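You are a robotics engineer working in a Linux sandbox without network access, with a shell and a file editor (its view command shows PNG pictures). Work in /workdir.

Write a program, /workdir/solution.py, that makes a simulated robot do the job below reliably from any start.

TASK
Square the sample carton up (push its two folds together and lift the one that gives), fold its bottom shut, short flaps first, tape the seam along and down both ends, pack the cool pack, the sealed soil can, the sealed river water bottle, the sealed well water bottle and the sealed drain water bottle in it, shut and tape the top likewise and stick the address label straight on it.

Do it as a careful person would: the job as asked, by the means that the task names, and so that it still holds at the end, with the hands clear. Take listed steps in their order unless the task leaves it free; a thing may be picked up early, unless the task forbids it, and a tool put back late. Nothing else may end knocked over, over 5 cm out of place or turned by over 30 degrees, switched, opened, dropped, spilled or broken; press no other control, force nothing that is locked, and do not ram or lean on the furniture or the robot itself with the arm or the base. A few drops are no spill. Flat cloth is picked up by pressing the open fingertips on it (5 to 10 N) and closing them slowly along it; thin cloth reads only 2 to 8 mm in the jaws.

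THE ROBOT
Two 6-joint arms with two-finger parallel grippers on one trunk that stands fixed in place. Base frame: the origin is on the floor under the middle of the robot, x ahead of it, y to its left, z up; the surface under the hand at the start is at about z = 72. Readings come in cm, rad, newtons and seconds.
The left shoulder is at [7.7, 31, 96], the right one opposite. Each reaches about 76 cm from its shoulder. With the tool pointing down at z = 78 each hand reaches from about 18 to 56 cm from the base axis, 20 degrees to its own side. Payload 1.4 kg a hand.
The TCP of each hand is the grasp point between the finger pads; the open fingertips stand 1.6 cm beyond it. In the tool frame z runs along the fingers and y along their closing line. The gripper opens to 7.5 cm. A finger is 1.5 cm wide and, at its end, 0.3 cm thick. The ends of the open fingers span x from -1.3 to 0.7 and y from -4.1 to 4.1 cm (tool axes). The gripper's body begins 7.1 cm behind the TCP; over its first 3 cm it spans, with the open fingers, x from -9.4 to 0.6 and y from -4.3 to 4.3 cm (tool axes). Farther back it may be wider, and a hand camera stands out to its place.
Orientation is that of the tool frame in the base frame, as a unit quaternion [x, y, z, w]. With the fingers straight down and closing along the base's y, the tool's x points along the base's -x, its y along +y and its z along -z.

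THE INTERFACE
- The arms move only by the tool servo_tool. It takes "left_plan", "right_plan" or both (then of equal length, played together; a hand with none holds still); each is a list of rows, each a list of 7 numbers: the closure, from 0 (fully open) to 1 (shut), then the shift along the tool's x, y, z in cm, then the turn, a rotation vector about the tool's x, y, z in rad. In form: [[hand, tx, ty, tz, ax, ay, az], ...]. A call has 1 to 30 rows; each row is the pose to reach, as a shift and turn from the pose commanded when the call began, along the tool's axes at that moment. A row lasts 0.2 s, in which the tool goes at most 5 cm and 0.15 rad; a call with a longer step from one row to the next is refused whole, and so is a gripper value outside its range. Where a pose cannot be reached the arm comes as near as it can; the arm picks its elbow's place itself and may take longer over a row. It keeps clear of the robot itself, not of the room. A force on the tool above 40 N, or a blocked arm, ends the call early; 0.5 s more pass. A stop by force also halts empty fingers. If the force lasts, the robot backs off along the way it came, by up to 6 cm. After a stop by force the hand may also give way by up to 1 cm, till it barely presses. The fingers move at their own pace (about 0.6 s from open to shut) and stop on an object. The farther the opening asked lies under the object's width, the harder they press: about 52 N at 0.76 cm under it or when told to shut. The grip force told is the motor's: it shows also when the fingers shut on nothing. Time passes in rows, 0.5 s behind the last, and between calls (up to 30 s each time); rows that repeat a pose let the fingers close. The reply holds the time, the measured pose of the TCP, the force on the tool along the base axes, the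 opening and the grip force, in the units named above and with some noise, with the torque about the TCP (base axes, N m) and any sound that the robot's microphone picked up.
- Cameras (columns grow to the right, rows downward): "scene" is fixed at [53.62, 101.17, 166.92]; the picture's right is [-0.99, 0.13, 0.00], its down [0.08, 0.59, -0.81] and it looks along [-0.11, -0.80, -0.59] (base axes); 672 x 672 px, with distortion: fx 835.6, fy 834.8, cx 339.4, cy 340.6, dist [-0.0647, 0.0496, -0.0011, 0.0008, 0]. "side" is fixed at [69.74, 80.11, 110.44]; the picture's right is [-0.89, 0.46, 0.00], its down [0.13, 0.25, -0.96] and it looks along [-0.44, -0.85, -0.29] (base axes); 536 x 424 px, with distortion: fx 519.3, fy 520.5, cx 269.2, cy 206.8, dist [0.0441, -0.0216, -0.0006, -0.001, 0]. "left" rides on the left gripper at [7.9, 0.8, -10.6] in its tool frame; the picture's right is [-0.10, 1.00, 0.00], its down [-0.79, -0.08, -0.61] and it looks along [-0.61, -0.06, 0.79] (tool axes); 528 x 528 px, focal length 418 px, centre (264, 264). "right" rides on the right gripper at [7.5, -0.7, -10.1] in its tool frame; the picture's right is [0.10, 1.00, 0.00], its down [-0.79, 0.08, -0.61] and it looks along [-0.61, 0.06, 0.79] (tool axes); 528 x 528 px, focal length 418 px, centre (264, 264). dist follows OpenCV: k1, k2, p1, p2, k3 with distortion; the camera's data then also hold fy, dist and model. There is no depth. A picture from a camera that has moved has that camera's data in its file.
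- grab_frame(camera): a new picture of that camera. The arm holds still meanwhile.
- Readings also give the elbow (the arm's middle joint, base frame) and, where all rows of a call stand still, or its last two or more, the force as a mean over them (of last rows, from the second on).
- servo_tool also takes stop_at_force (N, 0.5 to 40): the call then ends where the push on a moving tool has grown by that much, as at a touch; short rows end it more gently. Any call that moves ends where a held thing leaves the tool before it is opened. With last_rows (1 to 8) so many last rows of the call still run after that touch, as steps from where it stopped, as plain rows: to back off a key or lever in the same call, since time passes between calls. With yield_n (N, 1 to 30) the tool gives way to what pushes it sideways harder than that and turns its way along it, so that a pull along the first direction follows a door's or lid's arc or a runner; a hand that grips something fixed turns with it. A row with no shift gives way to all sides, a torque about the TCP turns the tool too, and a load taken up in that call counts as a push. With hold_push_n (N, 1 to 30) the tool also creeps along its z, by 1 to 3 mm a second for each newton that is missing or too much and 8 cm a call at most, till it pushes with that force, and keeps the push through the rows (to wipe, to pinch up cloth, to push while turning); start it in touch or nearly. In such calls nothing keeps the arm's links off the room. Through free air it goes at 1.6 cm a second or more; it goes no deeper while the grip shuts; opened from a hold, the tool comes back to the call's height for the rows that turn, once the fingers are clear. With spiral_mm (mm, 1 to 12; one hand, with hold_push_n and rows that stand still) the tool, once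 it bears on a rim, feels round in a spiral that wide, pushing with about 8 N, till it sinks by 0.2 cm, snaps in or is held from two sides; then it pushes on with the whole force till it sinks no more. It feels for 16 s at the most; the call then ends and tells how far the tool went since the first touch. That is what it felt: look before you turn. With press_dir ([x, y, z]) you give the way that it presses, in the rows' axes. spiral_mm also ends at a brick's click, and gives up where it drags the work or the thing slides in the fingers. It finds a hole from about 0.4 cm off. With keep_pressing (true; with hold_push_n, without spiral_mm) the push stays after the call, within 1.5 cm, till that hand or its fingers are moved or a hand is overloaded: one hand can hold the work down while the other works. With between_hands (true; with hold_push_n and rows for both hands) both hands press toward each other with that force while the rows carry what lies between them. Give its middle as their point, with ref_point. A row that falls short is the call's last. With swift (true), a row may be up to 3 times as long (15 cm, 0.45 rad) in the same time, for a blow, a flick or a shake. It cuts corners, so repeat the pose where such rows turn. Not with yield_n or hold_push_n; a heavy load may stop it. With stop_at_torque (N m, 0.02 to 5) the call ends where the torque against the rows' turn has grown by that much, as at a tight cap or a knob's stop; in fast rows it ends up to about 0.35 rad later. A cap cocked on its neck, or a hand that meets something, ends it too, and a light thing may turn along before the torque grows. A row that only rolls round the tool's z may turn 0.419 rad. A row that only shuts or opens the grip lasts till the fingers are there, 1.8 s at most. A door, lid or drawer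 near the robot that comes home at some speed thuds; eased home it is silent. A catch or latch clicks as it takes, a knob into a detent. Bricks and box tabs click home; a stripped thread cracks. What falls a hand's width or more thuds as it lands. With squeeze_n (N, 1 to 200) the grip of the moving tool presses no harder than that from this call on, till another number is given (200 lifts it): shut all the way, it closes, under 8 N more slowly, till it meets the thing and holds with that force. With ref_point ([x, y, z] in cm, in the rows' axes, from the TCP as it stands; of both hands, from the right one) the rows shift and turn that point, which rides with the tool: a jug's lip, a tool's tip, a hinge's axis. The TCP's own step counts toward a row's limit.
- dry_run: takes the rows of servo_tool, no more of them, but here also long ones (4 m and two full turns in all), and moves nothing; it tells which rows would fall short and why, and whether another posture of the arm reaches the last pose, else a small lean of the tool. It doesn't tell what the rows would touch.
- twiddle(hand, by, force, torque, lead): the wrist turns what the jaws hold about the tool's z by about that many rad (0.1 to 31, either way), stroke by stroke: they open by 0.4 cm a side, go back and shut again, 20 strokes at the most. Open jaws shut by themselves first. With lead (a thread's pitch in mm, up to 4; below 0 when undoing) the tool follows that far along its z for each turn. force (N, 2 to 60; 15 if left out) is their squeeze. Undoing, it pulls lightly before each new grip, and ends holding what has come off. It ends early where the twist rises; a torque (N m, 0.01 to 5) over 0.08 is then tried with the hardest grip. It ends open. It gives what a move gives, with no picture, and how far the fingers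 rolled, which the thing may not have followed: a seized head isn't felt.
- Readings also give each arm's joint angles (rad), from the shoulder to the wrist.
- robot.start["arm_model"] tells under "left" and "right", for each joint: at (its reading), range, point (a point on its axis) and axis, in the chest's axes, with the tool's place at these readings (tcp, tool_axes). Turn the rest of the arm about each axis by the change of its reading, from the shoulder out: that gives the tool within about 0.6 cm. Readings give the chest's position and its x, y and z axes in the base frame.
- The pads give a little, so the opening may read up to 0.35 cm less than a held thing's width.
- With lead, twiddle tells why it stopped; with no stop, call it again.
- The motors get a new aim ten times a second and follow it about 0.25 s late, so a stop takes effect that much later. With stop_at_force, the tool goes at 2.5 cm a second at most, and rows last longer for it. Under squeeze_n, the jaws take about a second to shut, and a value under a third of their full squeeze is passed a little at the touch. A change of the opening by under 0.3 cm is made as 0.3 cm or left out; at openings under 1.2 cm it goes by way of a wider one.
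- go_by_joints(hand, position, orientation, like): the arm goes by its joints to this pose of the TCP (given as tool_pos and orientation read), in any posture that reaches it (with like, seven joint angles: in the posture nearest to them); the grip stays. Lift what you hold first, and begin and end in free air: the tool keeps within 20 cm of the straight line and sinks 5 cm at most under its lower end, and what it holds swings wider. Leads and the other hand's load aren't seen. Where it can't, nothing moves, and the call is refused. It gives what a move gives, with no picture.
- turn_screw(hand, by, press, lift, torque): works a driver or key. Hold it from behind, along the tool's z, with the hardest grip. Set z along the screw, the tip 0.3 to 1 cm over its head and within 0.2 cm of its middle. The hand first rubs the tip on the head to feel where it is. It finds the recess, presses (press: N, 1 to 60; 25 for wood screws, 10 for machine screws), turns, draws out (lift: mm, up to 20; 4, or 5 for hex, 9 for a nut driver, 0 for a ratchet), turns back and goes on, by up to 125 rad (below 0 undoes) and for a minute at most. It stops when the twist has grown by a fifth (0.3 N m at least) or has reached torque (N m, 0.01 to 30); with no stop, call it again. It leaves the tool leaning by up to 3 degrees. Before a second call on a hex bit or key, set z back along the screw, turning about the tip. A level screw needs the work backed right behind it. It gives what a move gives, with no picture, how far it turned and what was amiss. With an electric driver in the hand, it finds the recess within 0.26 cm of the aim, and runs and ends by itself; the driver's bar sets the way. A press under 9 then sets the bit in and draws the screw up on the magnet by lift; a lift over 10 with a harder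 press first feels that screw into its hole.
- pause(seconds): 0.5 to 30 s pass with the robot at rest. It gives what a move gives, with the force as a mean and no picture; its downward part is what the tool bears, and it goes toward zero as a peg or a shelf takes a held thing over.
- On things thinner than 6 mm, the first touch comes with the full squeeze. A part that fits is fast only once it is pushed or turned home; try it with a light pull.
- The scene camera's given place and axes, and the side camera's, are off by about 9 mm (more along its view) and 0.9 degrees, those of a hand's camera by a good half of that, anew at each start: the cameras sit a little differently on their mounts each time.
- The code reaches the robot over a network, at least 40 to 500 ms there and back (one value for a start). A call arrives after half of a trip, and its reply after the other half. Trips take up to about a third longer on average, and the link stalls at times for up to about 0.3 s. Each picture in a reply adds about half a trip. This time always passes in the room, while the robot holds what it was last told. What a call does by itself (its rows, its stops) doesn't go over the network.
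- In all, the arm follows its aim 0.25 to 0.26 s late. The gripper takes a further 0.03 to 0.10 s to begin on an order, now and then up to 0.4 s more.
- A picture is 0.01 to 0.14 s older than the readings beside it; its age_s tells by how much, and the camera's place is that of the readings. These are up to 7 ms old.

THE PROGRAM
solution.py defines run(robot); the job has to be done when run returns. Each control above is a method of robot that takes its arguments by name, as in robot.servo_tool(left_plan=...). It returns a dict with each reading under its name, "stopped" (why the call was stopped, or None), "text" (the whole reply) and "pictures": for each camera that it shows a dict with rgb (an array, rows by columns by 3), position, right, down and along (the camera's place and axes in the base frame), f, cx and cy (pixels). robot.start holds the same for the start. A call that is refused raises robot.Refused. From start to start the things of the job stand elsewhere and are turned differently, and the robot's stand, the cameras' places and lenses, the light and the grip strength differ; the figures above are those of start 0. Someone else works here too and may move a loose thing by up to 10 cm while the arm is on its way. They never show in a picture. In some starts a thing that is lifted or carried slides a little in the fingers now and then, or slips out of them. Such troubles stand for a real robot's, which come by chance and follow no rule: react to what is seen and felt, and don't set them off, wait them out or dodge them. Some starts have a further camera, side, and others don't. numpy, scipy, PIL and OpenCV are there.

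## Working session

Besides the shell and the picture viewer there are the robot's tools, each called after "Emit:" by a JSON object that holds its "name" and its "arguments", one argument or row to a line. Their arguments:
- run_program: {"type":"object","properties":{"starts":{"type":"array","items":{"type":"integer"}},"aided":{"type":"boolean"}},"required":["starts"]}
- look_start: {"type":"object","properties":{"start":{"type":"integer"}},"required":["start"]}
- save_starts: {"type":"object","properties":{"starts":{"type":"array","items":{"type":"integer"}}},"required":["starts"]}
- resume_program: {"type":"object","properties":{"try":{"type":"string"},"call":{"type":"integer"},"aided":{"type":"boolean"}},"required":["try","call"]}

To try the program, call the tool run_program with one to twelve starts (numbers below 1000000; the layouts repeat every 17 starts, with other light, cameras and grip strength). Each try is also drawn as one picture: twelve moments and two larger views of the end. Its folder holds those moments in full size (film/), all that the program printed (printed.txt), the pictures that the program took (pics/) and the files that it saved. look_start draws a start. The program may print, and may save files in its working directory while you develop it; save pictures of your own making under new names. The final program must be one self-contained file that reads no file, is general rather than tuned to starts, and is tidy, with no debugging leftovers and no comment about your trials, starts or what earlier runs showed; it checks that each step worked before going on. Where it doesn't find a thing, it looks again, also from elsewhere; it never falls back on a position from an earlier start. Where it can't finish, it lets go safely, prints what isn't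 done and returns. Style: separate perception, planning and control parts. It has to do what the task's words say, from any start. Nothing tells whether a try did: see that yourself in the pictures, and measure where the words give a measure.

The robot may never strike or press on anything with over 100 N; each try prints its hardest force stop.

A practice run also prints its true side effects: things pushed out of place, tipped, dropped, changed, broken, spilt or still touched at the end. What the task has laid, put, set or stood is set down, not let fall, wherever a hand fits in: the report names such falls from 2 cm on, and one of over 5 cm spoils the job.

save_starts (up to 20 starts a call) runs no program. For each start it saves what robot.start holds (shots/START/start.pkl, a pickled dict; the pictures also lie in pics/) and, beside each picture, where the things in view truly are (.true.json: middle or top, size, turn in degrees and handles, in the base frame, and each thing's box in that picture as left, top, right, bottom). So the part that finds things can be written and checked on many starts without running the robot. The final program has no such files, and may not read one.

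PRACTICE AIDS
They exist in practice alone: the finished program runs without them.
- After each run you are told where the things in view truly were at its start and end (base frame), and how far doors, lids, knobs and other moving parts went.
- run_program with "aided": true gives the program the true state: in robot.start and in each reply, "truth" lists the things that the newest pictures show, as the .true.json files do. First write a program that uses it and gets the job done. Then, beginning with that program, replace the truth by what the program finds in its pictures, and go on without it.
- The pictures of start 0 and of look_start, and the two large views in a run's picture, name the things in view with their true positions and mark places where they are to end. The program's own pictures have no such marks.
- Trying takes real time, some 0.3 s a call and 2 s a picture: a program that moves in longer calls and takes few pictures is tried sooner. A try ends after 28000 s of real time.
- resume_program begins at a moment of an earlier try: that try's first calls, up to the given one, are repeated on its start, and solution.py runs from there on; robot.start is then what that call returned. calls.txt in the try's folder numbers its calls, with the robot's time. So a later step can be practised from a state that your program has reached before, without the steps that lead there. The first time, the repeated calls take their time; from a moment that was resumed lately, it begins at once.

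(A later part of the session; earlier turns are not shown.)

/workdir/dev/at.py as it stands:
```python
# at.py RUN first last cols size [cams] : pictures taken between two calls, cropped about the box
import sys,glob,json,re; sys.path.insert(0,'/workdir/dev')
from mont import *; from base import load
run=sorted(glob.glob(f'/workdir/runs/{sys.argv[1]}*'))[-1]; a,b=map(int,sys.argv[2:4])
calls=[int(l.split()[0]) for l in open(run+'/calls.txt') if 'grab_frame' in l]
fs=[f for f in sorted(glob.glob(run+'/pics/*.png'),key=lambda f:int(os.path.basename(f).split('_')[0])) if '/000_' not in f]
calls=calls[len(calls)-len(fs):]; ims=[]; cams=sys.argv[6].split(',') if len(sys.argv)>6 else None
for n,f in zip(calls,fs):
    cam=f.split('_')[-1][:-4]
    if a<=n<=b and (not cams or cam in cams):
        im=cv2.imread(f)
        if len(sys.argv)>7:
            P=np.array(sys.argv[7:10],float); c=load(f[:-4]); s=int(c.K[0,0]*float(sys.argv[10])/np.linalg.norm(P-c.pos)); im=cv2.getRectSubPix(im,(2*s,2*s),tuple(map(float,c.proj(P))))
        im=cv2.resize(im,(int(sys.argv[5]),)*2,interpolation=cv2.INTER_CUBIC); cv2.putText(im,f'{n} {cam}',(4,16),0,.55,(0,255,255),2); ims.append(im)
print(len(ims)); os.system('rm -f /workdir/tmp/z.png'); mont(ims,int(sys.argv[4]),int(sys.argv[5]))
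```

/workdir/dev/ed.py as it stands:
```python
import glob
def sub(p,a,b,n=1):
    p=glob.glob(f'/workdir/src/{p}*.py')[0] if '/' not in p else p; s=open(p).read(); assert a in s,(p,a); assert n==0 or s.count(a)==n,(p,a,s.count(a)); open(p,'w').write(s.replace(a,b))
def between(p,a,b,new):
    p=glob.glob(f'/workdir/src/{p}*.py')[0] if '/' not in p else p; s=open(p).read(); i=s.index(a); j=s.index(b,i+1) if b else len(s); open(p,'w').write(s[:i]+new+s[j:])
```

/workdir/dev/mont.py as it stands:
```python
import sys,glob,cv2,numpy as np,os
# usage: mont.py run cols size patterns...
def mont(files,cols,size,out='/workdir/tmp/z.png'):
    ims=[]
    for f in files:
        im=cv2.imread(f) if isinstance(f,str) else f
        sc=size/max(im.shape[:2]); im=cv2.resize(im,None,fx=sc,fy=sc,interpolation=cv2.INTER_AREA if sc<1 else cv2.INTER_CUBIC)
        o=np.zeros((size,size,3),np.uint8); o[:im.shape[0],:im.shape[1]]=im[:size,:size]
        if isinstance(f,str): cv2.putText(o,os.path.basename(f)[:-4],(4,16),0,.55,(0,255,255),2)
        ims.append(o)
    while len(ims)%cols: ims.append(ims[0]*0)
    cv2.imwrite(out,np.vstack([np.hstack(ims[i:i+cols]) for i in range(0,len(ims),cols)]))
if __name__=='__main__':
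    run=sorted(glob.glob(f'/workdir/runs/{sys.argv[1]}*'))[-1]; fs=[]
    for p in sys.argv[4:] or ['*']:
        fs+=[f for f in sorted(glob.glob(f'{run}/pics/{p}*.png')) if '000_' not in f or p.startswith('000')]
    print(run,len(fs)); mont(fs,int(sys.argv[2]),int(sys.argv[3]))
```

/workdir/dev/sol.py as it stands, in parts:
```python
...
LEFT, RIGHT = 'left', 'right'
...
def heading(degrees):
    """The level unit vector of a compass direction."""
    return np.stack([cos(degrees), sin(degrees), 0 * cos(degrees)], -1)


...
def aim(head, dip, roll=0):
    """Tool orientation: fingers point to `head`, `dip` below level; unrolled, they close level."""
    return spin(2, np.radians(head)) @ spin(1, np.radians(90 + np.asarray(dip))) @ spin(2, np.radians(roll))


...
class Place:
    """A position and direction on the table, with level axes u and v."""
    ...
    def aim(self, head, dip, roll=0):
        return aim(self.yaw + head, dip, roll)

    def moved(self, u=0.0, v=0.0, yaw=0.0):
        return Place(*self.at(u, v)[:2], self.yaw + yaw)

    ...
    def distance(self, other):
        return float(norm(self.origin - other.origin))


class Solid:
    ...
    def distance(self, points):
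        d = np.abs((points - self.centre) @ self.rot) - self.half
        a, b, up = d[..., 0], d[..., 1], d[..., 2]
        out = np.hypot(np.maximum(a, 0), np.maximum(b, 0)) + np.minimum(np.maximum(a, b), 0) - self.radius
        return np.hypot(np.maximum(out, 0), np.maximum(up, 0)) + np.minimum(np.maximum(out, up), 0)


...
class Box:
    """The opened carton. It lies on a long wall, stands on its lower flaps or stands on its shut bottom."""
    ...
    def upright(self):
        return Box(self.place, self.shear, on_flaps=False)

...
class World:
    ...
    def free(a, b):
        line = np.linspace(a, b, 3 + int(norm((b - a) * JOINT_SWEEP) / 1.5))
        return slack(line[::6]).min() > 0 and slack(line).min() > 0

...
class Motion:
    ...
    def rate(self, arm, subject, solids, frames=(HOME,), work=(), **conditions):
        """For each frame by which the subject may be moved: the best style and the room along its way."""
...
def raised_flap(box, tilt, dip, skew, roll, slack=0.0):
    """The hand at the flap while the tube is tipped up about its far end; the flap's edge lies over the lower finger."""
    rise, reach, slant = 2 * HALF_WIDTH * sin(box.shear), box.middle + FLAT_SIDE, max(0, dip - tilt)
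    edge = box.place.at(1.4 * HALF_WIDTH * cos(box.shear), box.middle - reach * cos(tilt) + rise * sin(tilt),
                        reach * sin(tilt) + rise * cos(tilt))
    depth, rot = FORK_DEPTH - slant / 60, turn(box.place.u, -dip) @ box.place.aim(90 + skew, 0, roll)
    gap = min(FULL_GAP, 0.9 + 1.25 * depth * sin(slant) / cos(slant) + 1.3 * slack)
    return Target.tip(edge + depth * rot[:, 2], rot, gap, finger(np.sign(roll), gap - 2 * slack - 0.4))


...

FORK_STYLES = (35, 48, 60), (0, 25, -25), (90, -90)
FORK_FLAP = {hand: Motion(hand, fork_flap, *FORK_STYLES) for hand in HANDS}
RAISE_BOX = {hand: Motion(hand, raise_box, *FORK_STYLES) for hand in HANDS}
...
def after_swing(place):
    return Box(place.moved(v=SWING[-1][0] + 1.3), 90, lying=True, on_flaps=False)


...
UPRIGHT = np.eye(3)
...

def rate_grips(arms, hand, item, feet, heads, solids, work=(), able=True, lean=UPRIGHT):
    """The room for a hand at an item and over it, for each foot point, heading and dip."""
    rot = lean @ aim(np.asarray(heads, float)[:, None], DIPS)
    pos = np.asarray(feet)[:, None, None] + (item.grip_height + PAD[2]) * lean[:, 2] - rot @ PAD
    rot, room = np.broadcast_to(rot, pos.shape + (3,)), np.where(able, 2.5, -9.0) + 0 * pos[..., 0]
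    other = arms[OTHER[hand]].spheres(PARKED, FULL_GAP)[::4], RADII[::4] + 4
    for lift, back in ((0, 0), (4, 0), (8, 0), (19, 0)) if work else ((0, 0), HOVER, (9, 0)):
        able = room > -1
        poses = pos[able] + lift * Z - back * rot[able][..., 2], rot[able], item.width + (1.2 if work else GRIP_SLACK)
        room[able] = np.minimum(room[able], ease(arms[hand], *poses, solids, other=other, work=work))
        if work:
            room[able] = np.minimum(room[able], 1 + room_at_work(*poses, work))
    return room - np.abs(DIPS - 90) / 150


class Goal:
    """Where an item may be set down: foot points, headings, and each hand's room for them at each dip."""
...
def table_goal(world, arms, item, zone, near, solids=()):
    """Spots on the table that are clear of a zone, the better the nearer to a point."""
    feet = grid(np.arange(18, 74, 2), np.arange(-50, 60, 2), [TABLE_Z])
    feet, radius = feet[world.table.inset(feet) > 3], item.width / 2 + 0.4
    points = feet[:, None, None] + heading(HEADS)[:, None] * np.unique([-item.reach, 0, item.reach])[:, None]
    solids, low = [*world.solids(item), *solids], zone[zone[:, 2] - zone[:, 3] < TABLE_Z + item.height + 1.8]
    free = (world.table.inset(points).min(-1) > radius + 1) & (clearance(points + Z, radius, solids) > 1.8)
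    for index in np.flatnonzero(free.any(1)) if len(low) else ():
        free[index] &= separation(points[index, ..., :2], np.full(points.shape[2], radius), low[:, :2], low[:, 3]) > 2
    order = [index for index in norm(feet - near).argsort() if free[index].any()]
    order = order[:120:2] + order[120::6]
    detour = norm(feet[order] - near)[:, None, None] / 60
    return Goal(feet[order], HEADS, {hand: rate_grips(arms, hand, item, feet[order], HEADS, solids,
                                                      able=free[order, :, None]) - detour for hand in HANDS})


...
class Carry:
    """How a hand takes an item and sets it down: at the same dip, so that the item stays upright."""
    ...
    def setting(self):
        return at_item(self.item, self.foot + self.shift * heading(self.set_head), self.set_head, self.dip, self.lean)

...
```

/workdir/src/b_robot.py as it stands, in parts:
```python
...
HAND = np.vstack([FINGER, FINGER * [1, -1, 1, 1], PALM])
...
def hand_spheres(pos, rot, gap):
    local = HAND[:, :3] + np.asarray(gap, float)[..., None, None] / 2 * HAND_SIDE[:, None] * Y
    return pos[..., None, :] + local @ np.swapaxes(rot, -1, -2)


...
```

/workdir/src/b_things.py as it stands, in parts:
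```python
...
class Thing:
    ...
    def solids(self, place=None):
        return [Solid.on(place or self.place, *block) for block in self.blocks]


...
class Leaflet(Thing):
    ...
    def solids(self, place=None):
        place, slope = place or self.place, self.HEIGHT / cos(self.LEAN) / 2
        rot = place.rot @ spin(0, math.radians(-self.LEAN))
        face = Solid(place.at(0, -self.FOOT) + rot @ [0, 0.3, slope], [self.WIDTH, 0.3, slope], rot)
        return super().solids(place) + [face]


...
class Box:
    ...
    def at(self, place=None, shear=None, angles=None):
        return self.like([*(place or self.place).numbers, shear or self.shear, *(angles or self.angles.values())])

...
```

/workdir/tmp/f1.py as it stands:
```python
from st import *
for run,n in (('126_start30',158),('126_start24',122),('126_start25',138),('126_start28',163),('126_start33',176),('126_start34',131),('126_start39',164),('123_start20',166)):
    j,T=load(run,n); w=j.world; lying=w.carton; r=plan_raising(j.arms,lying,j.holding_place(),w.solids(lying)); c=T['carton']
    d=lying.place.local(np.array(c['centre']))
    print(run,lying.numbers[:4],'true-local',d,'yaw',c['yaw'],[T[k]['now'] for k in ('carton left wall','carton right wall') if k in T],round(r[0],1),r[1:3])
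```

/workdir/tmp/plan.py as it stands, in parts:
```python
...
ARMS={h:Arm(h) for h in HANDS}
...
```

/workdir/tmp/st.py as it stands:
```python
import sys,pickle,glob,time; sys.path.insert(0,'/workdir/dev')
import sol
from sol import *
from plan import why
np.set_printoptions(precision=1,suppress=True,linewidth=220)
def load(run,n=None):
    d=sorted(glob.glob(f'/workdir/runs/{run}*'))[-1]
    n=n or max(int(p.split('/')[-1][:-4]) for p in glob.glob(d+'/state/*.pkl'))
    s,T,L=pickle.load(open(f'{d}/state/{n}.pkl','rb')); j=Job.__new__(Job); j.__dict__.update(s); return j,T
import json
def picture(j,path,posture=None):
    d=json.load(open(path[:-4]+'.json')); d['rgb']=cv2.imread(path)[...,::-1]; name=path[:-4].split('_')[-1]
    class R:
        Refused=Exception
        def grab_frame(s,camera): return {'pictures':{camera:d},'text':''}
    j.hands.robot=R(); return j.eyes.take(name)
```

```bash
cd /workdir/dev; python3 - <<'EOF'
from ed import *
sub('f_',"box.place.aim(90 + skew, 0, roll)\n    gap","box.place.aim(90 + skew * np.sign(roll), 0, roll)\n    gap")
sub('f_',"FORK_STYLES = (35, 48, 60), (0, 25, -25), (90, -90)","FORK_STYLES = (35, 42, 49), (0, 25, -25, 45), (90, -90)             # a steeper finger would push the flap away")
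EOF
./build; cd ../tmp; python3 f1.py | cut -c1-30,60-200; python3 - <<'EOF'
from plan import *
for p in (Place(44,-16,-60),Place(42,-10,-60),Place(40,-20,-60)):
    print(RAISE_BOX[RIGHT].rate(ARMS[RIGHT],(after_swing(p),Box(p.moved(v=1.5),90).upright()),[]))
EOF
cd ..; sed -n '/^== checkpoint 102/,/Setback/p' runs/126_start39/log.txt | cut -c1-170 | head -20; grep -n "carry\|MOVED\|off " runs/126_start39/log.txt | head -20
```

```text
126_start30 [  47.4   -4.8 -10.2 0.2] yaw -109.0 [48.6, 48.6] 1.0 ('right', (35, 0, -90))
126_start24 [  46.2   10.8 -11.  0.2] yaw -113.0 [44.6, 44.6] 0.1 ('left', (49, -25, 90))
126_start25 [ 39.3  -8.3 -69.6.2] yaw -70.0 [50.4, 50.4] 1.5 ('right', (35, 45, 90))
126_start28 [ 37.5  -5.8 -64.9  0.2] yaw -64.0 [36.3, 36.3] -0.2 ('right', (49, 25, 90))
126_start33 [  46.4    6.1 -10 0.1  0.2] yaw -100.0 [54.7, 54.7] 2.0 ('right', (49, 0, -90))
126_start34 [ 39.   -3.9 -69.6.2] yaw -70.0 [47.5, 47.5] 1.2 ('right', (35, 45, 90))
126_start39 [ 41.2  -5.9 -71.4  0.2] yaw -69.0 [48.4, 48.4] 0.7 ('right', (35, 45, 90))
123_start20 [  46.5    9.2 -11-1.2  0.2] yaw -114.0 [63.9, 63.9] 2.8 ('right', (42, -25, -90))
([(35, 25, 90)], array([6.1]))
([(35, 25, 90)], array([6.4]))
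([(35, 25, 90)], array([3.6]))
== checkpoint 102 2 make room  cpu=27 t=252
MOVED drain water bottle 0.8541666865348816 [ 1.9  3.5 -0. ]
#105 look_at:2334 L 47,31,94 e0.0,0.1,-0.0 a0 g7.5 
   T [28.4, -18.5, 72.2] yaw -131 tilt 0 |
#107 look_at:2334 R 47,17,91 e-0.4,0.2,-0.1 a0 g7.5 
   T [28.4, -18.5, 72.2] yaw -131 tilt 0 | Lw=2
#109 look_at:2334 L 50,36,88 e-0.0,-0.1,-0.0 a1 g7.5 
#111 look_at:2334 R 41,21,89 e-0.4,-0.0,-0.7 a1 g7.5 
   find drain water bottle [51.8 26.6  0. ] err [6.5 1.7 0. ] [0.14, 0.07]
Setback while trying to square the carton up: the drain water bottle is not to be seen
39:carry cool pack left 48 -3.1999999999999997 41 [66. 10. 72.] 320 1.2 True
54:carry river water bottle left 72 0.0 300 [54. 16. 72.] 40 2.0 True
67:carry well water bottle left 64 0.0 40 [56. 10. 72.] 300 2.3 True
81:   off drain[ 4.6 -1.7  0. ]
83:MOVED drain water bottle 0.8541666865348816 [ 1.9  3.5 -0. ]
142:   off drain[6.5 1.7 0. ]
160:   off drain[6.5 1.7 0. ]
231:   off drain[6.5 1.7 0. ]
269:   off drain[6.5 1.7 0. ]
347:   off drain[6.5 1.7 0. ]
```

```bash
cd /workdir; sed -n 54,82p runs/126_start39/log.txt | cut -c1-150; python3 dev/at.py 126_start39 78 104 4 450 scene,left,right 50 20 75 16
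```

```text
carry river water bottle left 72 0.0 300 [54. 16. 72.] 40 2.0 True
#77 take_item:2501 L 43,-5,87 e0.2,-0.1,0.3 a0 g4.8 
#79 descend:753 L 44,-7,80 e0.2,-0.2,0.5 a1 g4.8 
#80 descend:754 L 44,-7,80 e-0.4,0.1,-0.4 a1 g4.8 
#81 descend:755 L 44,-7,78 e-0.4,0.0,-0.1 a1 g4.8 
#82 take_item:2508 L 44,-7,78 e-0.4,0.0,-0.2 a1 g2.9 
#83 take_item:2512 L 44,-7,87 e-0.5,0.1,-0.8 a1 g2.9 
#84 set_item:2519 L 54,16,87 e0.1,0.2,0.1 a0 g2.9 
#85 set_item:2520 L 54,16,79 e0.0,0.2,0.4 a0 g2.9 
#86 set_item:2524 L 54,16,78 e0.1,0.3,0.3 a0 g2.9 
#87 set_item:2529 L 54,16,78 e-0.0,0.3,-0.2 a1 g2.9 
#88 set_item:2530 L 54,16,78 e-0.1,0.3,-0.1 a1 g4.8 
#89 set_item:2532 L 53,15,87 e-0.2,0.2,-0.5 a1 g4.8 
carry well water bottle left 64 0.0 40 [56. 10. 72.] 300 2.3 True
#90 take_item:2501 L 50,9,87 e-0.1,0.1,-0.4 a0 g4.8 
#92 descend:753 L 52,10,80 e0.0,0.2,0.2 a0 g4.8 
#93 descend:755 L 52,10,78 e0.0,0.2,0.2 a0 g4.8 
#94 take_item:2508 L 52,10,78 e-0.0,0.3,0.1 a0 g2.9 
#95 take_item:2512 L 52,10,87 e0.0,0.2,-0.4 a1 g2.9 
#96 set_item:2519 L 56,10,87 e0.1,0.0,0.3 a1 g2.9 
#97 set_item:2520 L 56,10,79 e0.0,0.0,0.4 a0 g2.9 
#98 set_item:2524 L 56,10,78 e0.1,0.0,0.5 a1 g2.9 
#99 set_item:2529 L 56,10,78 e0.1,0.0,0.1 a1 g2.9 
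#100 set_item:2530 L 56,10,78 e0.1,0.0,0.1 a0 g4.8 
#101 set_item:2532 L 55,12,87 e0.2,-0.0,-0.4 a1 g4.8 
#102 park:2283 L 37,51,111 e0.3,0.1,0.0 a0 g4.8 
F [ 43. -14. -69.] W [ 42. -18. -60.] gun [ -1.2 -51.2 353.2] [  1.8 -47.1 325.7]
   off drain[ 4.6 -1.7  0. ]
== checkpoint 102 2 make room  cpu=27 t=252
4
```

View /workdir/tmp/z.png

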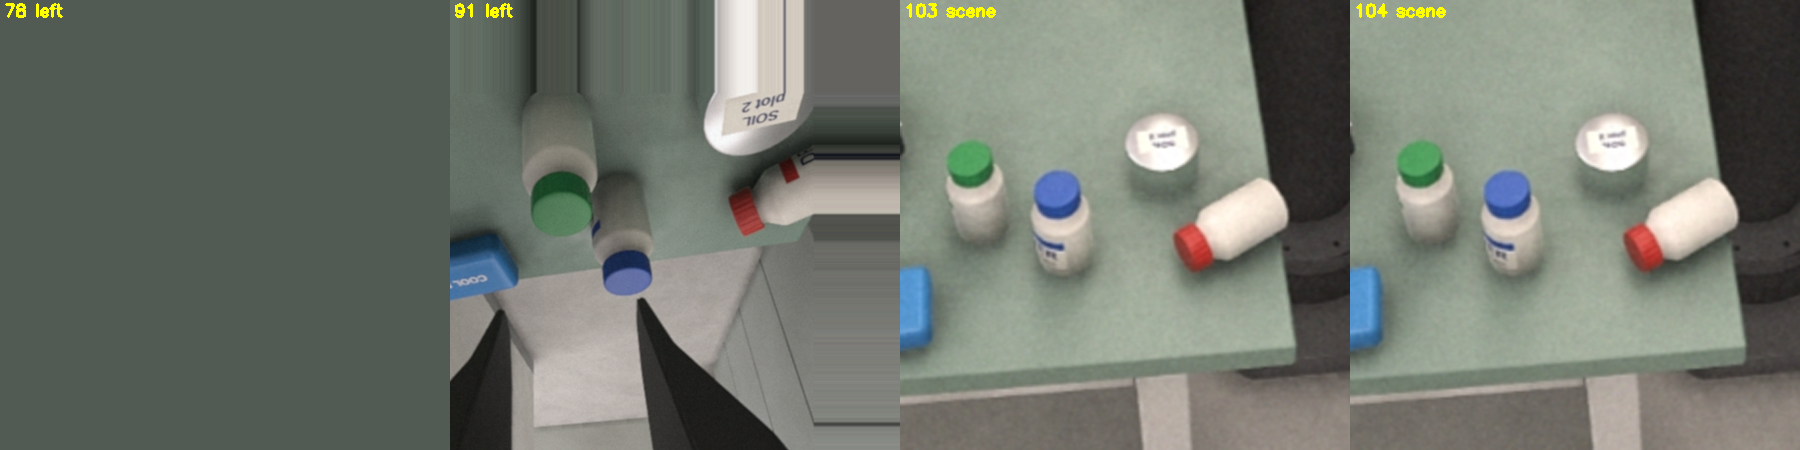

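```bash
cd /workdir; sed -n 28,53p runs/126_start39/log.txt | cut -c1-150; ls runs/126_start39/film; python3 - <<'EOF'
import sys,glob; sys.path.insert(0,'/workdir/dev')
from mont import *
fs=sorted(glob.glob('/workdir/runs/126_start39/film/*.png'))[:6]
mont([cv2.resize(cv2.imread(f),(600,600)) for f in fs],3,600)
EOF
```

```text
#46 look_at:2334 R 11,-51,91 e-0.1,0.1,-0.0 a0 g7.5 
   find tape gun [  1.8 -47.1 325.7] err [0.7 0.1 0.7] [0.71, 0.55]
#48 grasp_gun:2921 R 10,-58,81 e0.1,0.1,-0.0 a0 g4.6 
#51 descend:753 R 10,-58,76 e-0.0,0.1,-0.1 a1 g4.6 
#52 descend:755 R 10,-58,75 e-0.0,0.1,-0.1 a1 g4.6 
#53 grasp_gun:2925 R 10,-58,75 e-0.2,-0.0,-0.1 a0 g2.3 
#54 shift_gun:2938 R 11,-57,75 e-0.1,0.0,-0.2 a1 g2.3 
#55 release_gun:2932 R 11,-57,75 e0.0,0.1,-0.2 a0 g4.6 
#56 release_gun:2933 R 11,-57,82 e0.2,-0.1,-0.2 a1 g4.6 
#58 look_at:2334 R 4,-49,92 e0.1,0.0,-0.1 a0 g7.5 
   find tape gun [ -1.2 -51.2 353.2] err [0.9 0.2 0.2] [0.74, 0.49]
carry cool pack left 48 -3.1999999999999997 41 [66. 10. 72.] 320 1.2 True
#60 park:2283 R 37,-51,111 e0.3,0.1,0.0 a0 g7.5 
#61 take_item:2501 L 36,0,81 e-0.2,0.1,-0.2 a0 g7.0 
#65 descend:753 L 39,3,74 e0.0,-0.1,0.0 a0 g7.0 
#66 descend:755 L 39,3,73 e0.0,0.0,0.1 a0 g7.0 
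#67 take_item:2508 L 39,3,73 e0.1,-0.0,0.1 a0 g5.1 
#68 take_item:2512 L 39,3,82 e0.1,0.1,-0.2 a0 g5.1 
#69 set_item:2519 L 62,11,83 e-0.1,-0.0,0.5 a0 g5.1 
#70 set_item:2519 L 64,12,82 e0.1,0.0,0.4 a0 g5.1 
#71 set_item:2520 L 64,12,74 e0.8,-0.1,2.2 a2 g5.1 
#72 set_item:2521 L 64,12,74 e1.2,-0.2,2.5 a3 g5.1 
#73 set_item:2524 L 64,12,73 e1.3,-0.4,0.3 a3 g5.1 
#74 set_item:2529 L 64,12,73 e1.1,-0.3,-0.0 a3 g5.1 
#75 set_item:2530 L 64,12,73 e0.3,-0.1,-0.7 a2 g7.0 
#76 set_item:2532 L 61,14,81 e-0.5,0.2,-2.0 a2 g7.0 
00_0s.png
01_85s.png
02_133s.png
03_270s.png
04_386s.png
05_495s.png
06_563s.png
07_608s.png
08_677s.png
09_743s.png
10_786s.png
11_816s.png
```

View /workdir/tmp/z.png

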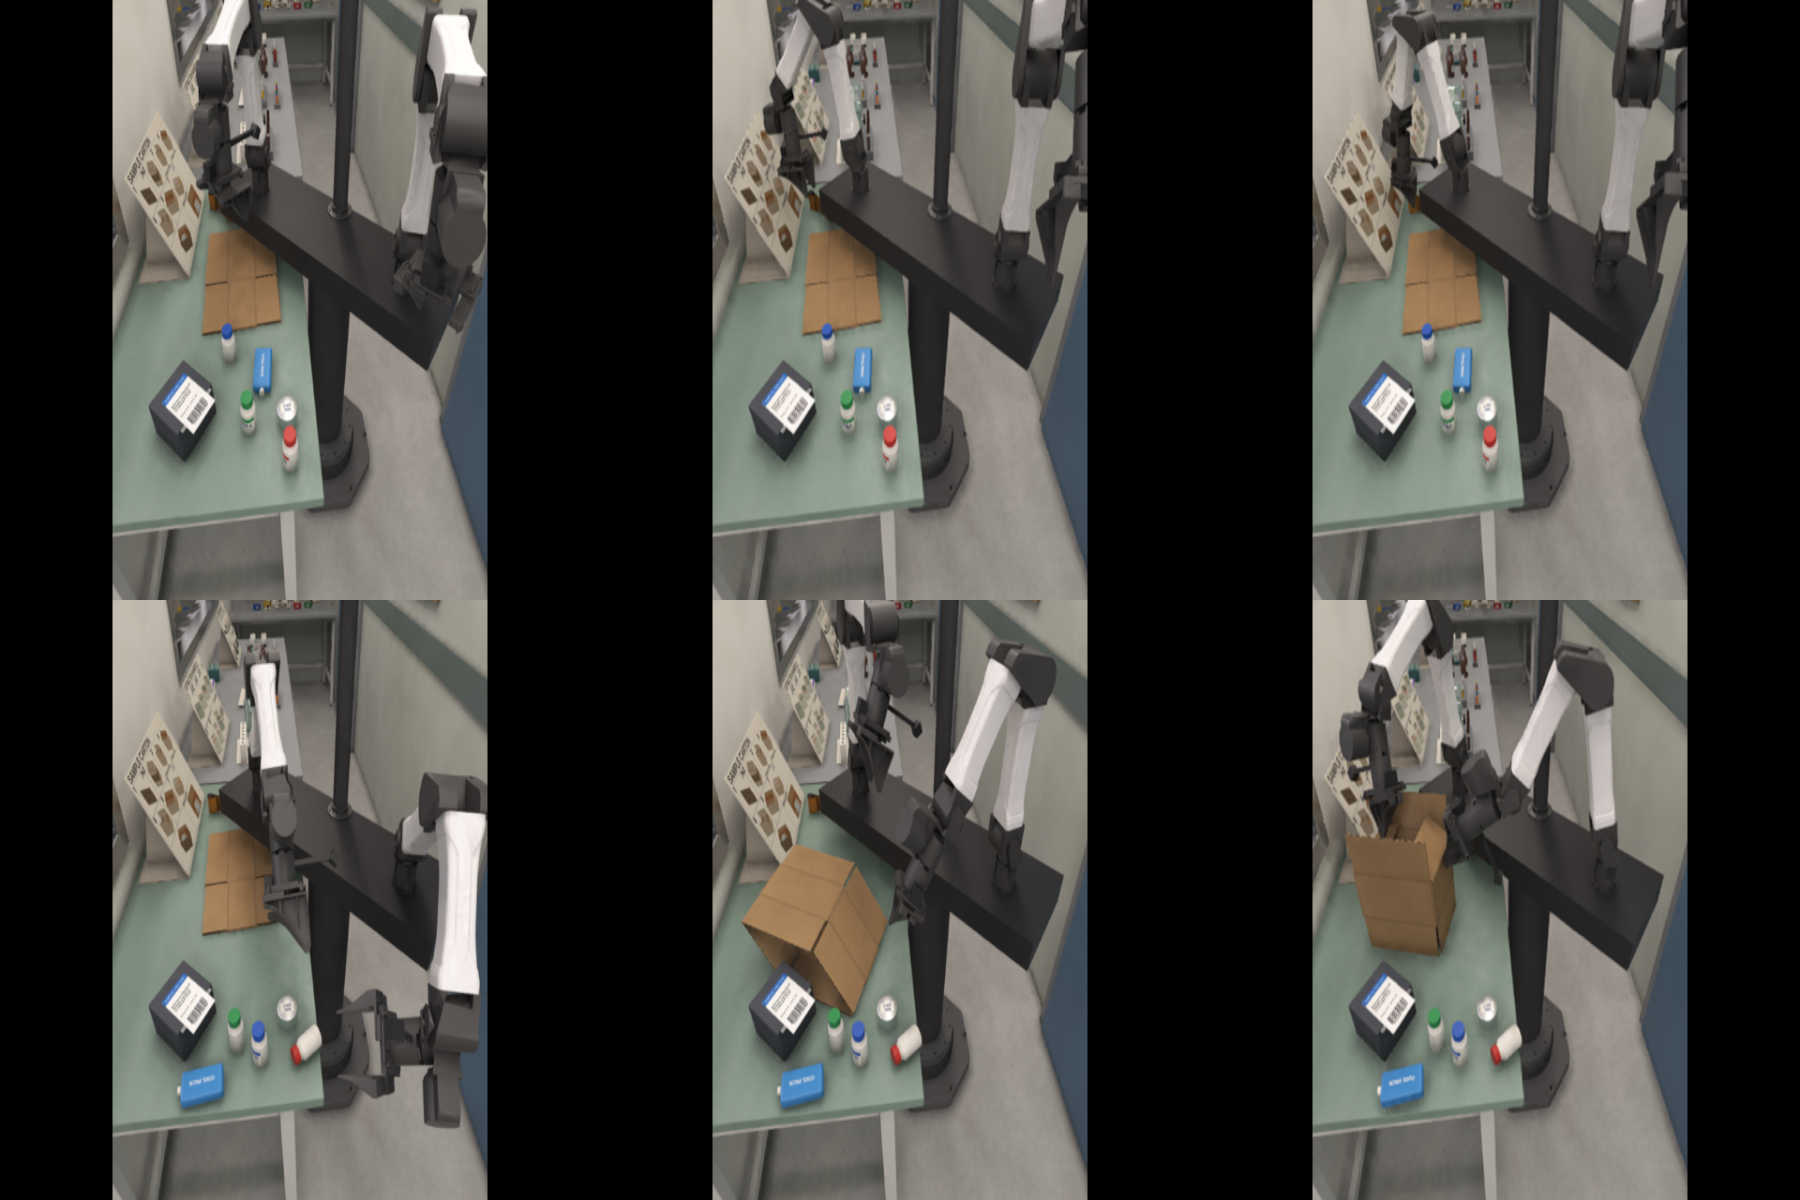

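```bash
cd /workdir/tmp; grep -n "^HAND = " -B6 -A16 ../src/b_robot.py; grep -n "def make_bottle" -A12 ../src/b_things.py; cat > c1.py <<'EOF'
from st import *
j,T=load('126_start39',44); w=j.world; it=w.items[0]; b=w.bottles[2]
c=Carry(it,LEFT,48,-3.2,41,np.array([66,10,72.]),320,UPRIGHT); t=c.setting()
print('seen',b.place.numbers,'true',T['drain water bottle']['centre'])
for place in (b.place,Place(*T['drain water bottle']['centre'][:2],0)):
    S=hand_spheres(t.pos,t.rot,t.gap); d=np.min([s.distance(S) for s in b.solids(place)],0)-HAND[:,3]; print(d.min(),HAND[d.argmin()],S[d.argmin()], 'bottle cap in tool',(place.at(0,0,7.6)-t.pos)@t.rot,(place.at(0,0,5.5)-t.pos)@t.rot)
EOF
python3 c1.py
```

```text
18-    [-2.4, 0.5, -1.4, 0.9], [-0.6, 0.9, -2.9, 1.4], [-3.0, 0.8, -3.0, 1.3], [-5.2, 0.8, -3.4, 1.1],
19-    [-7.3, 1.0, -4.4, 1.1], [-0.8, 1.4, -5.0, 1.7], [-3.5, 1.4, -5.0, 1.7], [-6.2, 1.4, -5.4, 1.6],
20-    [-8.4, 1.5, -5.2, 1.3], [-0.9, 2.0, -6.6, 1.7], [-8.0, 2.0, -6.4, 1.6]])
21-PALM = np.array([[x, y, -7.6, 1.9] for x in (-1, -4.4, -7.8) for y in (-3, 0, 3)] + [
22-    [-8, 0, -10.3, 2], [-4.4, 0, -11, 3.1], [-4.4, 0, -14, 3.1], [-4.4, 0, -17, 3.3],
23-    [1, 0, -12.2, 0.9], [4.5, 0, -12.2, 0.9], [8.2, 0, -12, 1.9]])
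24:HAND = np.vstack([FINGER, FINGER * [1, -1, 1, 1], PALM])
25-HAND_SIDE = np.r_[np.ones(len(FINGER)), -np.ones(len(FINGER)), np.zeros(len(PALM))]
26-RADII = np.r_[HAND[:, 3], 3.3, 3.8, 3.5, 4.0, [3.2] * 5, 4.5, [3.3] * 4]
27-WIDE_RADII = RADII + np.r_[np.zeros(len(HAND) + 3), [3.0] * 6, 5.0, np.zeros(4)]         # kept between the two arms
28-FROM_TIP = np.r_[norm(HAND[:, :3] - TIP), np.full(len(RADII) - len(HAND), 20.0)]
29-
30-BEAM = Solid([3.8, 0, 82.4], [11.9, 43.3, 2.6])
31-TRUNK = [BEAM, Solid.post(0, 0, 6.5, 0, 85), Solid.post(-3.5, 0, 2.5, 85, 170)]
32-SHOULDERS = [Solid.post(6, y, 4.5, 85, 99) for y in (30, -30)]
33-
34-
35-def hand_spheres(pos, rot, gap):
36-    local = HAND[:, :3] + np.asarray(gap, float)[..., None, None] / 2 * HAND_SIDE[:, None] * Y
37-    return pos[..., None, :] + local @ np.swapaxes(rot, -1, -2)
38-
39-
40-class Arm:
60:def make_bottle(name, colour):
61-    pattern = [(ring(0, 0, (0.5, 1.0), 7.2), {colour}), (ring(0, 0, (2.9, 3.4), 7.2), SEEN - {colour})]
62-    outlines = [([drum(0, 0, 1.53, (6.15, 7.6))], {colour}, SEEN - {colour, DARK})]
63-    return Item(name, pattern, outlines, ((0, 0), (0, 0), (0, 7.6), 1.95), 0, 3.0, 6.1, 0.8)
64-
65-
66-def make_can():
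67-    pattern = [(ring(0, 0, (0.8, 1.5, 2.1), 3.2), {PALE}), (ring(0, 0, (4.0, 4.6), 3.2), {TABLE})]
68-    outlines = [([drum(0, 0, 2.7, (3.2,))], {PALE}, SEEN - {PALE})]
69-    return Item('soil can', pattern, outlines, ((0, 0), (0, 0), (0, 3.2), 2.7), 0, 5.4, 1.0, 1.0)
70-
71-
72-def make_cool_pack():
seen [49.9 23.2  0. ] true [49.2, 23.2, 75.8]
-0.9071842014306244 [  8.2   0.  -12.    1.9] [52.3 21.5 77.6] bottle cap in tool [  9.1  -0.2 -15.4] [ 10.5  -0.2 -13.9]
-0.2874396760782705 [  8.2   0.  -12.    1.9] [52.3 21.5 77.6] bottle cap in tool [  9.5  -0.7 -15.8] [ 10.9  -0.7 -14.2]
```

```bash
cd /workdir/dev; python3 - <<'EOF'
from ed import *
sub('h_',"work=(), able=True, lean=UPRIGHT):","work=(), able=True, lean=UPRIGHT, shift=0.0):")
sub('h_',"    rot, room = np.broadcast_to(rot, pos.shape + (3,))","    pos += shift * heading(heads)[:, None]\n    rot, room = np.broadcast_to(rot, pos.shape + (3,))")
sub('h_',"    rot = lean @ aim(np.asarray(heads, float)[:, None], DIPS)\n","    heads = np.asarray(heads, float)\n    rot = lean @ aim(heads[:, None], DIPS)\n")
sub('h_',"""    return Goal(feet[order], HEADS, {hand: rate_grips(arms, hand, item, feet[order], HEADS, solids,
                                                      able=free[order, :, None]) - detour for hand in HANDS})""",
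"""    rooms = {hand: np.min([rate_grips(arms, hand, item, feet[order], HEADS, solids, able=free[order, :, None], shift=shift)
                           for shift in {0, -item.reach}], 0) - detour for hand in HANDS}
    return Goal(feet[order], HEADS, rooms)""")
EOF
./build; cd ..; sed -n '/^== checkpoint 247/,/Setback/p' runs/126_start25/log.txt | cut -c1-190 | head -20;  grep -B3 "checkpoint 247" runs/126_start25/log.txt | cut -c1-170; grep "^F " runs/126_start*/log.txt
```

```text
== checkpoint 247 5 fold the short bottom flaps  cpu=2 t=547
#249 park:2283 L 37,51,111 e-0.1,0.3,0.1 a0 g0.0 
#250 trap_shorts:2867 R 44,-26,101 e-0.4,0.0,-0.3 a0 g0.0 
#251 trap_shorts:2868 R 44,-26,92 e-0.3,-0.0,-0.4 a1 g0.0 F0,0,-4 
   T [36.9, -23.2, 85.1] yaw -60 tilt 90 | Rb=79
#252 trap_shorts:2869 R 44,-26,90 e-0.4,0.1,-0.8 a2 g0.0 F0,0,-8 
   T [36.9, -23.4, 85.1] yaw -61 tilt 90 | Lb=89 Rb=101
#253 trap_shorts:2871 R 44,-26,90 e-0.5,-0.0,-0.8 a2 g0.0 F0,0,-6 
#254 pinch_long:2842 L 43,-3,96 e-0.1,0.3,-0.1 a0 g4.5 
#255 pinch_long:2843 L 46,-8,96 e-0.8,1.4,0.1 a0 g4.5 STOP left hand out of reach, approached as far as the arm can left hand out of reach, approached as far as the arm can: row 5 (row 5: th
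Setback while trying to fold the long bottom flaps: left hand out of reach, approached as far as the arm can
#246 look_at:2334 R 29,-30,117 e-0.4,-0.0,0.1 a0 g7.5 
   box  [ 43.2 -19.8 -59.9  89.2  63.2  -1.4  64.4   0.2] err [-1.1 -0.2  0.1  2.3  nan -0.  -7.1  1.6] (np.float64(0.8360655737704918), 2)
   off addre[-1.2  0.9  0.7] cool [-1.6  0.7  1. ] soil [-1.5  0.8  0. ] river[-1.3  0.9  0. ] drain[-1.4  1.   0. ]
== checkpoint 247 5 fold the short bottom flaps  cpu=2 t=547
runs/126_start24/log.txt:F [  43.    4. -111.] W [ 40. -10. -60.] gun [ 45.2 -36.3  41.6] [ 44.8 -26.9  11.3]
runs/126_start25/log.txt:F [ 41.5 -16.  -69. ] W [ 44. -18. -60.] gun [  3.1 -52.2 346.9] [  4.5 -50.  326.2]
runs/126_start28/log.txt:F [ 40. -14. -63.] W [ 44. -16. -60.] gun [ -6.4 -52.4 344.8] [ -5.  -51.4 325. ]
runs/126_start30/log.txt:F [  43.  -14. -105.] W [ 42. -16. -60.] gun [  7.  -52.2 358.6] [  9.6 -47.  326.9]
runs/126_start33/log.txt:F [  41.5   -6.  -117. ] W [ 38. -20. -60.] gun [  2.6 -57.5 332.4] [  3.4 -57.4 324. ]
runs/126_start34/log.txt:F [ 41.5 -14.  -69. ] W [ 44. -18. -60.] gun [  1.1 -53.1 347. ] [  4.  -50.8 325.9]
runs/126_start35/log.txt:F [ 40. -14. -45.] W [ 42. -16. -60.] gun [ -2.9 -51.  355.7] [  2.  -48.  327.3]
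runs/126_start39/log.txt:F [ 43. -14. -69.] W [ 42. -18. -60.] gun [ -1.2 -51.2 353.2] [  1.8 -47.1 325.7]
```

```bash
cd /workdir; ls; wc -l src/*.py; cat dev/build; cat dev/todo.py; ls runs 2>/dev/null | tail -5
```

```text
dev
pics
runs
shots
solution.py
src
start0
tmp
   221 src/a_geometry.py
   129 src/b_robot.py
   250 src/b_things.py
   215 src/c_control.py
   455 src/d_perception.py
   178 src/e_planning.py
   374 src/f_motions.py
    75 src/g_gun.py
   203 src/g_layout.py
   142 src/h_items.py
   251 src/j_worker.py
    99 src/k_items.py
   158 src/l_erect.py
   160 src/m_fold.py
   195 src/n_tape.py
    81 src/o_turn.py
    65 src/p_label.py
    95 src/z_job.py
  3346 total
#!/bin/bash
# builds dev/sol.py from src; "build final" also writes solution.py
cat /workdir/src/[a-z]_*.py > /workdir/dev/sol.py
if [ "$1" = final ]; then cp /workdir/dev/sol.py /workdir/solution.py; else cp /workdir/dev/stub.py /workdir/solution.py; fi
python3 -m py_compile /workdir/dev/sol.py
python3 /workdir/dev/dups.py
from devrun import *
STOP=None
def things(j): print('   off',*[f'{t.name[:5]}{off(t)}' for t in j.world.things() if isinstance(t,Thing) and norm(np.nan_to_num(off(t))*[1,1,.2])>1.3])
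_step,_fb,_find,_let=Job.take_step,Worker.find_box,Worker.find,Job.let_go
def take_step(j,name,step):
    S.watch=2<=j.steps_done<=11 and j.steps_done!=8; t=time.process_time()
    ok=_step(j,name,step)
    if j.steps_done==0: print({k[:5]:np.round(v,2).tolist() for k,v in j.scores.items()},j.residual)
    if j.steps_done==1 and ok: print('F',j.flat_place.moved(8).numbers,'W',j.work.numbers,'gun',j.world.gun.place.numbers,j.world.gun_home.numbers)
    if j.steps_done in (6,11) and ok: ends(j)
    if j.steps_done==12: print(j.hold,j.scores.get('peeled'))
    if j.steps_done==13: snap(); print(S.truth['address label'],j.world.carton.numbers)
    things(j); j.steps_done+=ok; checkpoint(f'{j.steps_done} {name} {"" if ok else "FAILED"} cpu={time.process_time()-t:.0f}'); j.steps_done-=ok
    if j.steps_done+1==STOP: raise Done
    return ok
def ends(j):
    b=j.world.carton; out=[]
    for hand,s in ((RIGHT,1),(LEFT,-1)):
        arm=j.arms[hand]; c=b.place.at(s*END_U,0,b.top-4); n=s*b.place.u
        q,seen,eyes=sample_views(arm,j.eyes.mount(hand),c[None],(18,30),j.world.solids(),j.hands.spheres(OTHER[hand]),3000)
        x,y,_=np.moveaxis(image_points(arm,j.eyes.mount(hand),q,c[None]),-1,0)
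        sc=unit(eyes-c)@n-3*((abs(x[:,0])>.4)|(y[:,0]<-.4)|(y[:,0]>-.1))
        j.travel(hand,q[sc.argmax()],FULL_GAP); p=j.eyes.take(hand); rgb=S.reply['pictures'][hand]['rgb']; j.park(hand)
        vv,hh=np.meshgrid(np.arange(-9,9,.05),np.arange(1,-11,-.05)); P=b.place.world(np.dstack([0*vv+s*END_U,s*vv,b.top+hh]))
        px=p.project(P); px=(px[0] if isinstance(px,tuple) else px).astype(np.float32)
        im=cv2.remap(np.ascontiguousarray(rgb[...,::-1]),px[...,0],px[...,1],cv2.INTER_LINEAR)
        for d in range(0,11): cv2.line(im,(0,20+20*d),(25 if d%5==0 else 12,20+20*d),(0,255,255),1)
        out.append(im)
    cv2.imwrite(f'ends{j.steps_done+1}.png',np.hstack(out))
def find_box(j,*a,**k):
    try: return _fb(j,*a,**k)
    finally:
        try: boxerr()
        except Exception as e: print('   box ?',e)
def find(j,t,*a,**k):
    try: return _find(j,t,*a,**k)
    finally: print('   find',t.name,t.place.numbers,'err',off(t),np.round(j.scores.get(t.name,0),2).tolist())
def let_go(j): snap(); return _let(j)
Job.take_step,Worker.find_box,Worker.find,Job.let_go=take_step,find_box,find,let_go
def main(j):
    w=j.world
    if os.path.exists('/workdir/dev/once.py'): exec(open('/workdir/dev/once.py').read(),{**globals(),'j':j,'w':w,'hands':j.hands})
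    j.run()
126_start30
126_start33
126_start34
126_start35
126_start39
```

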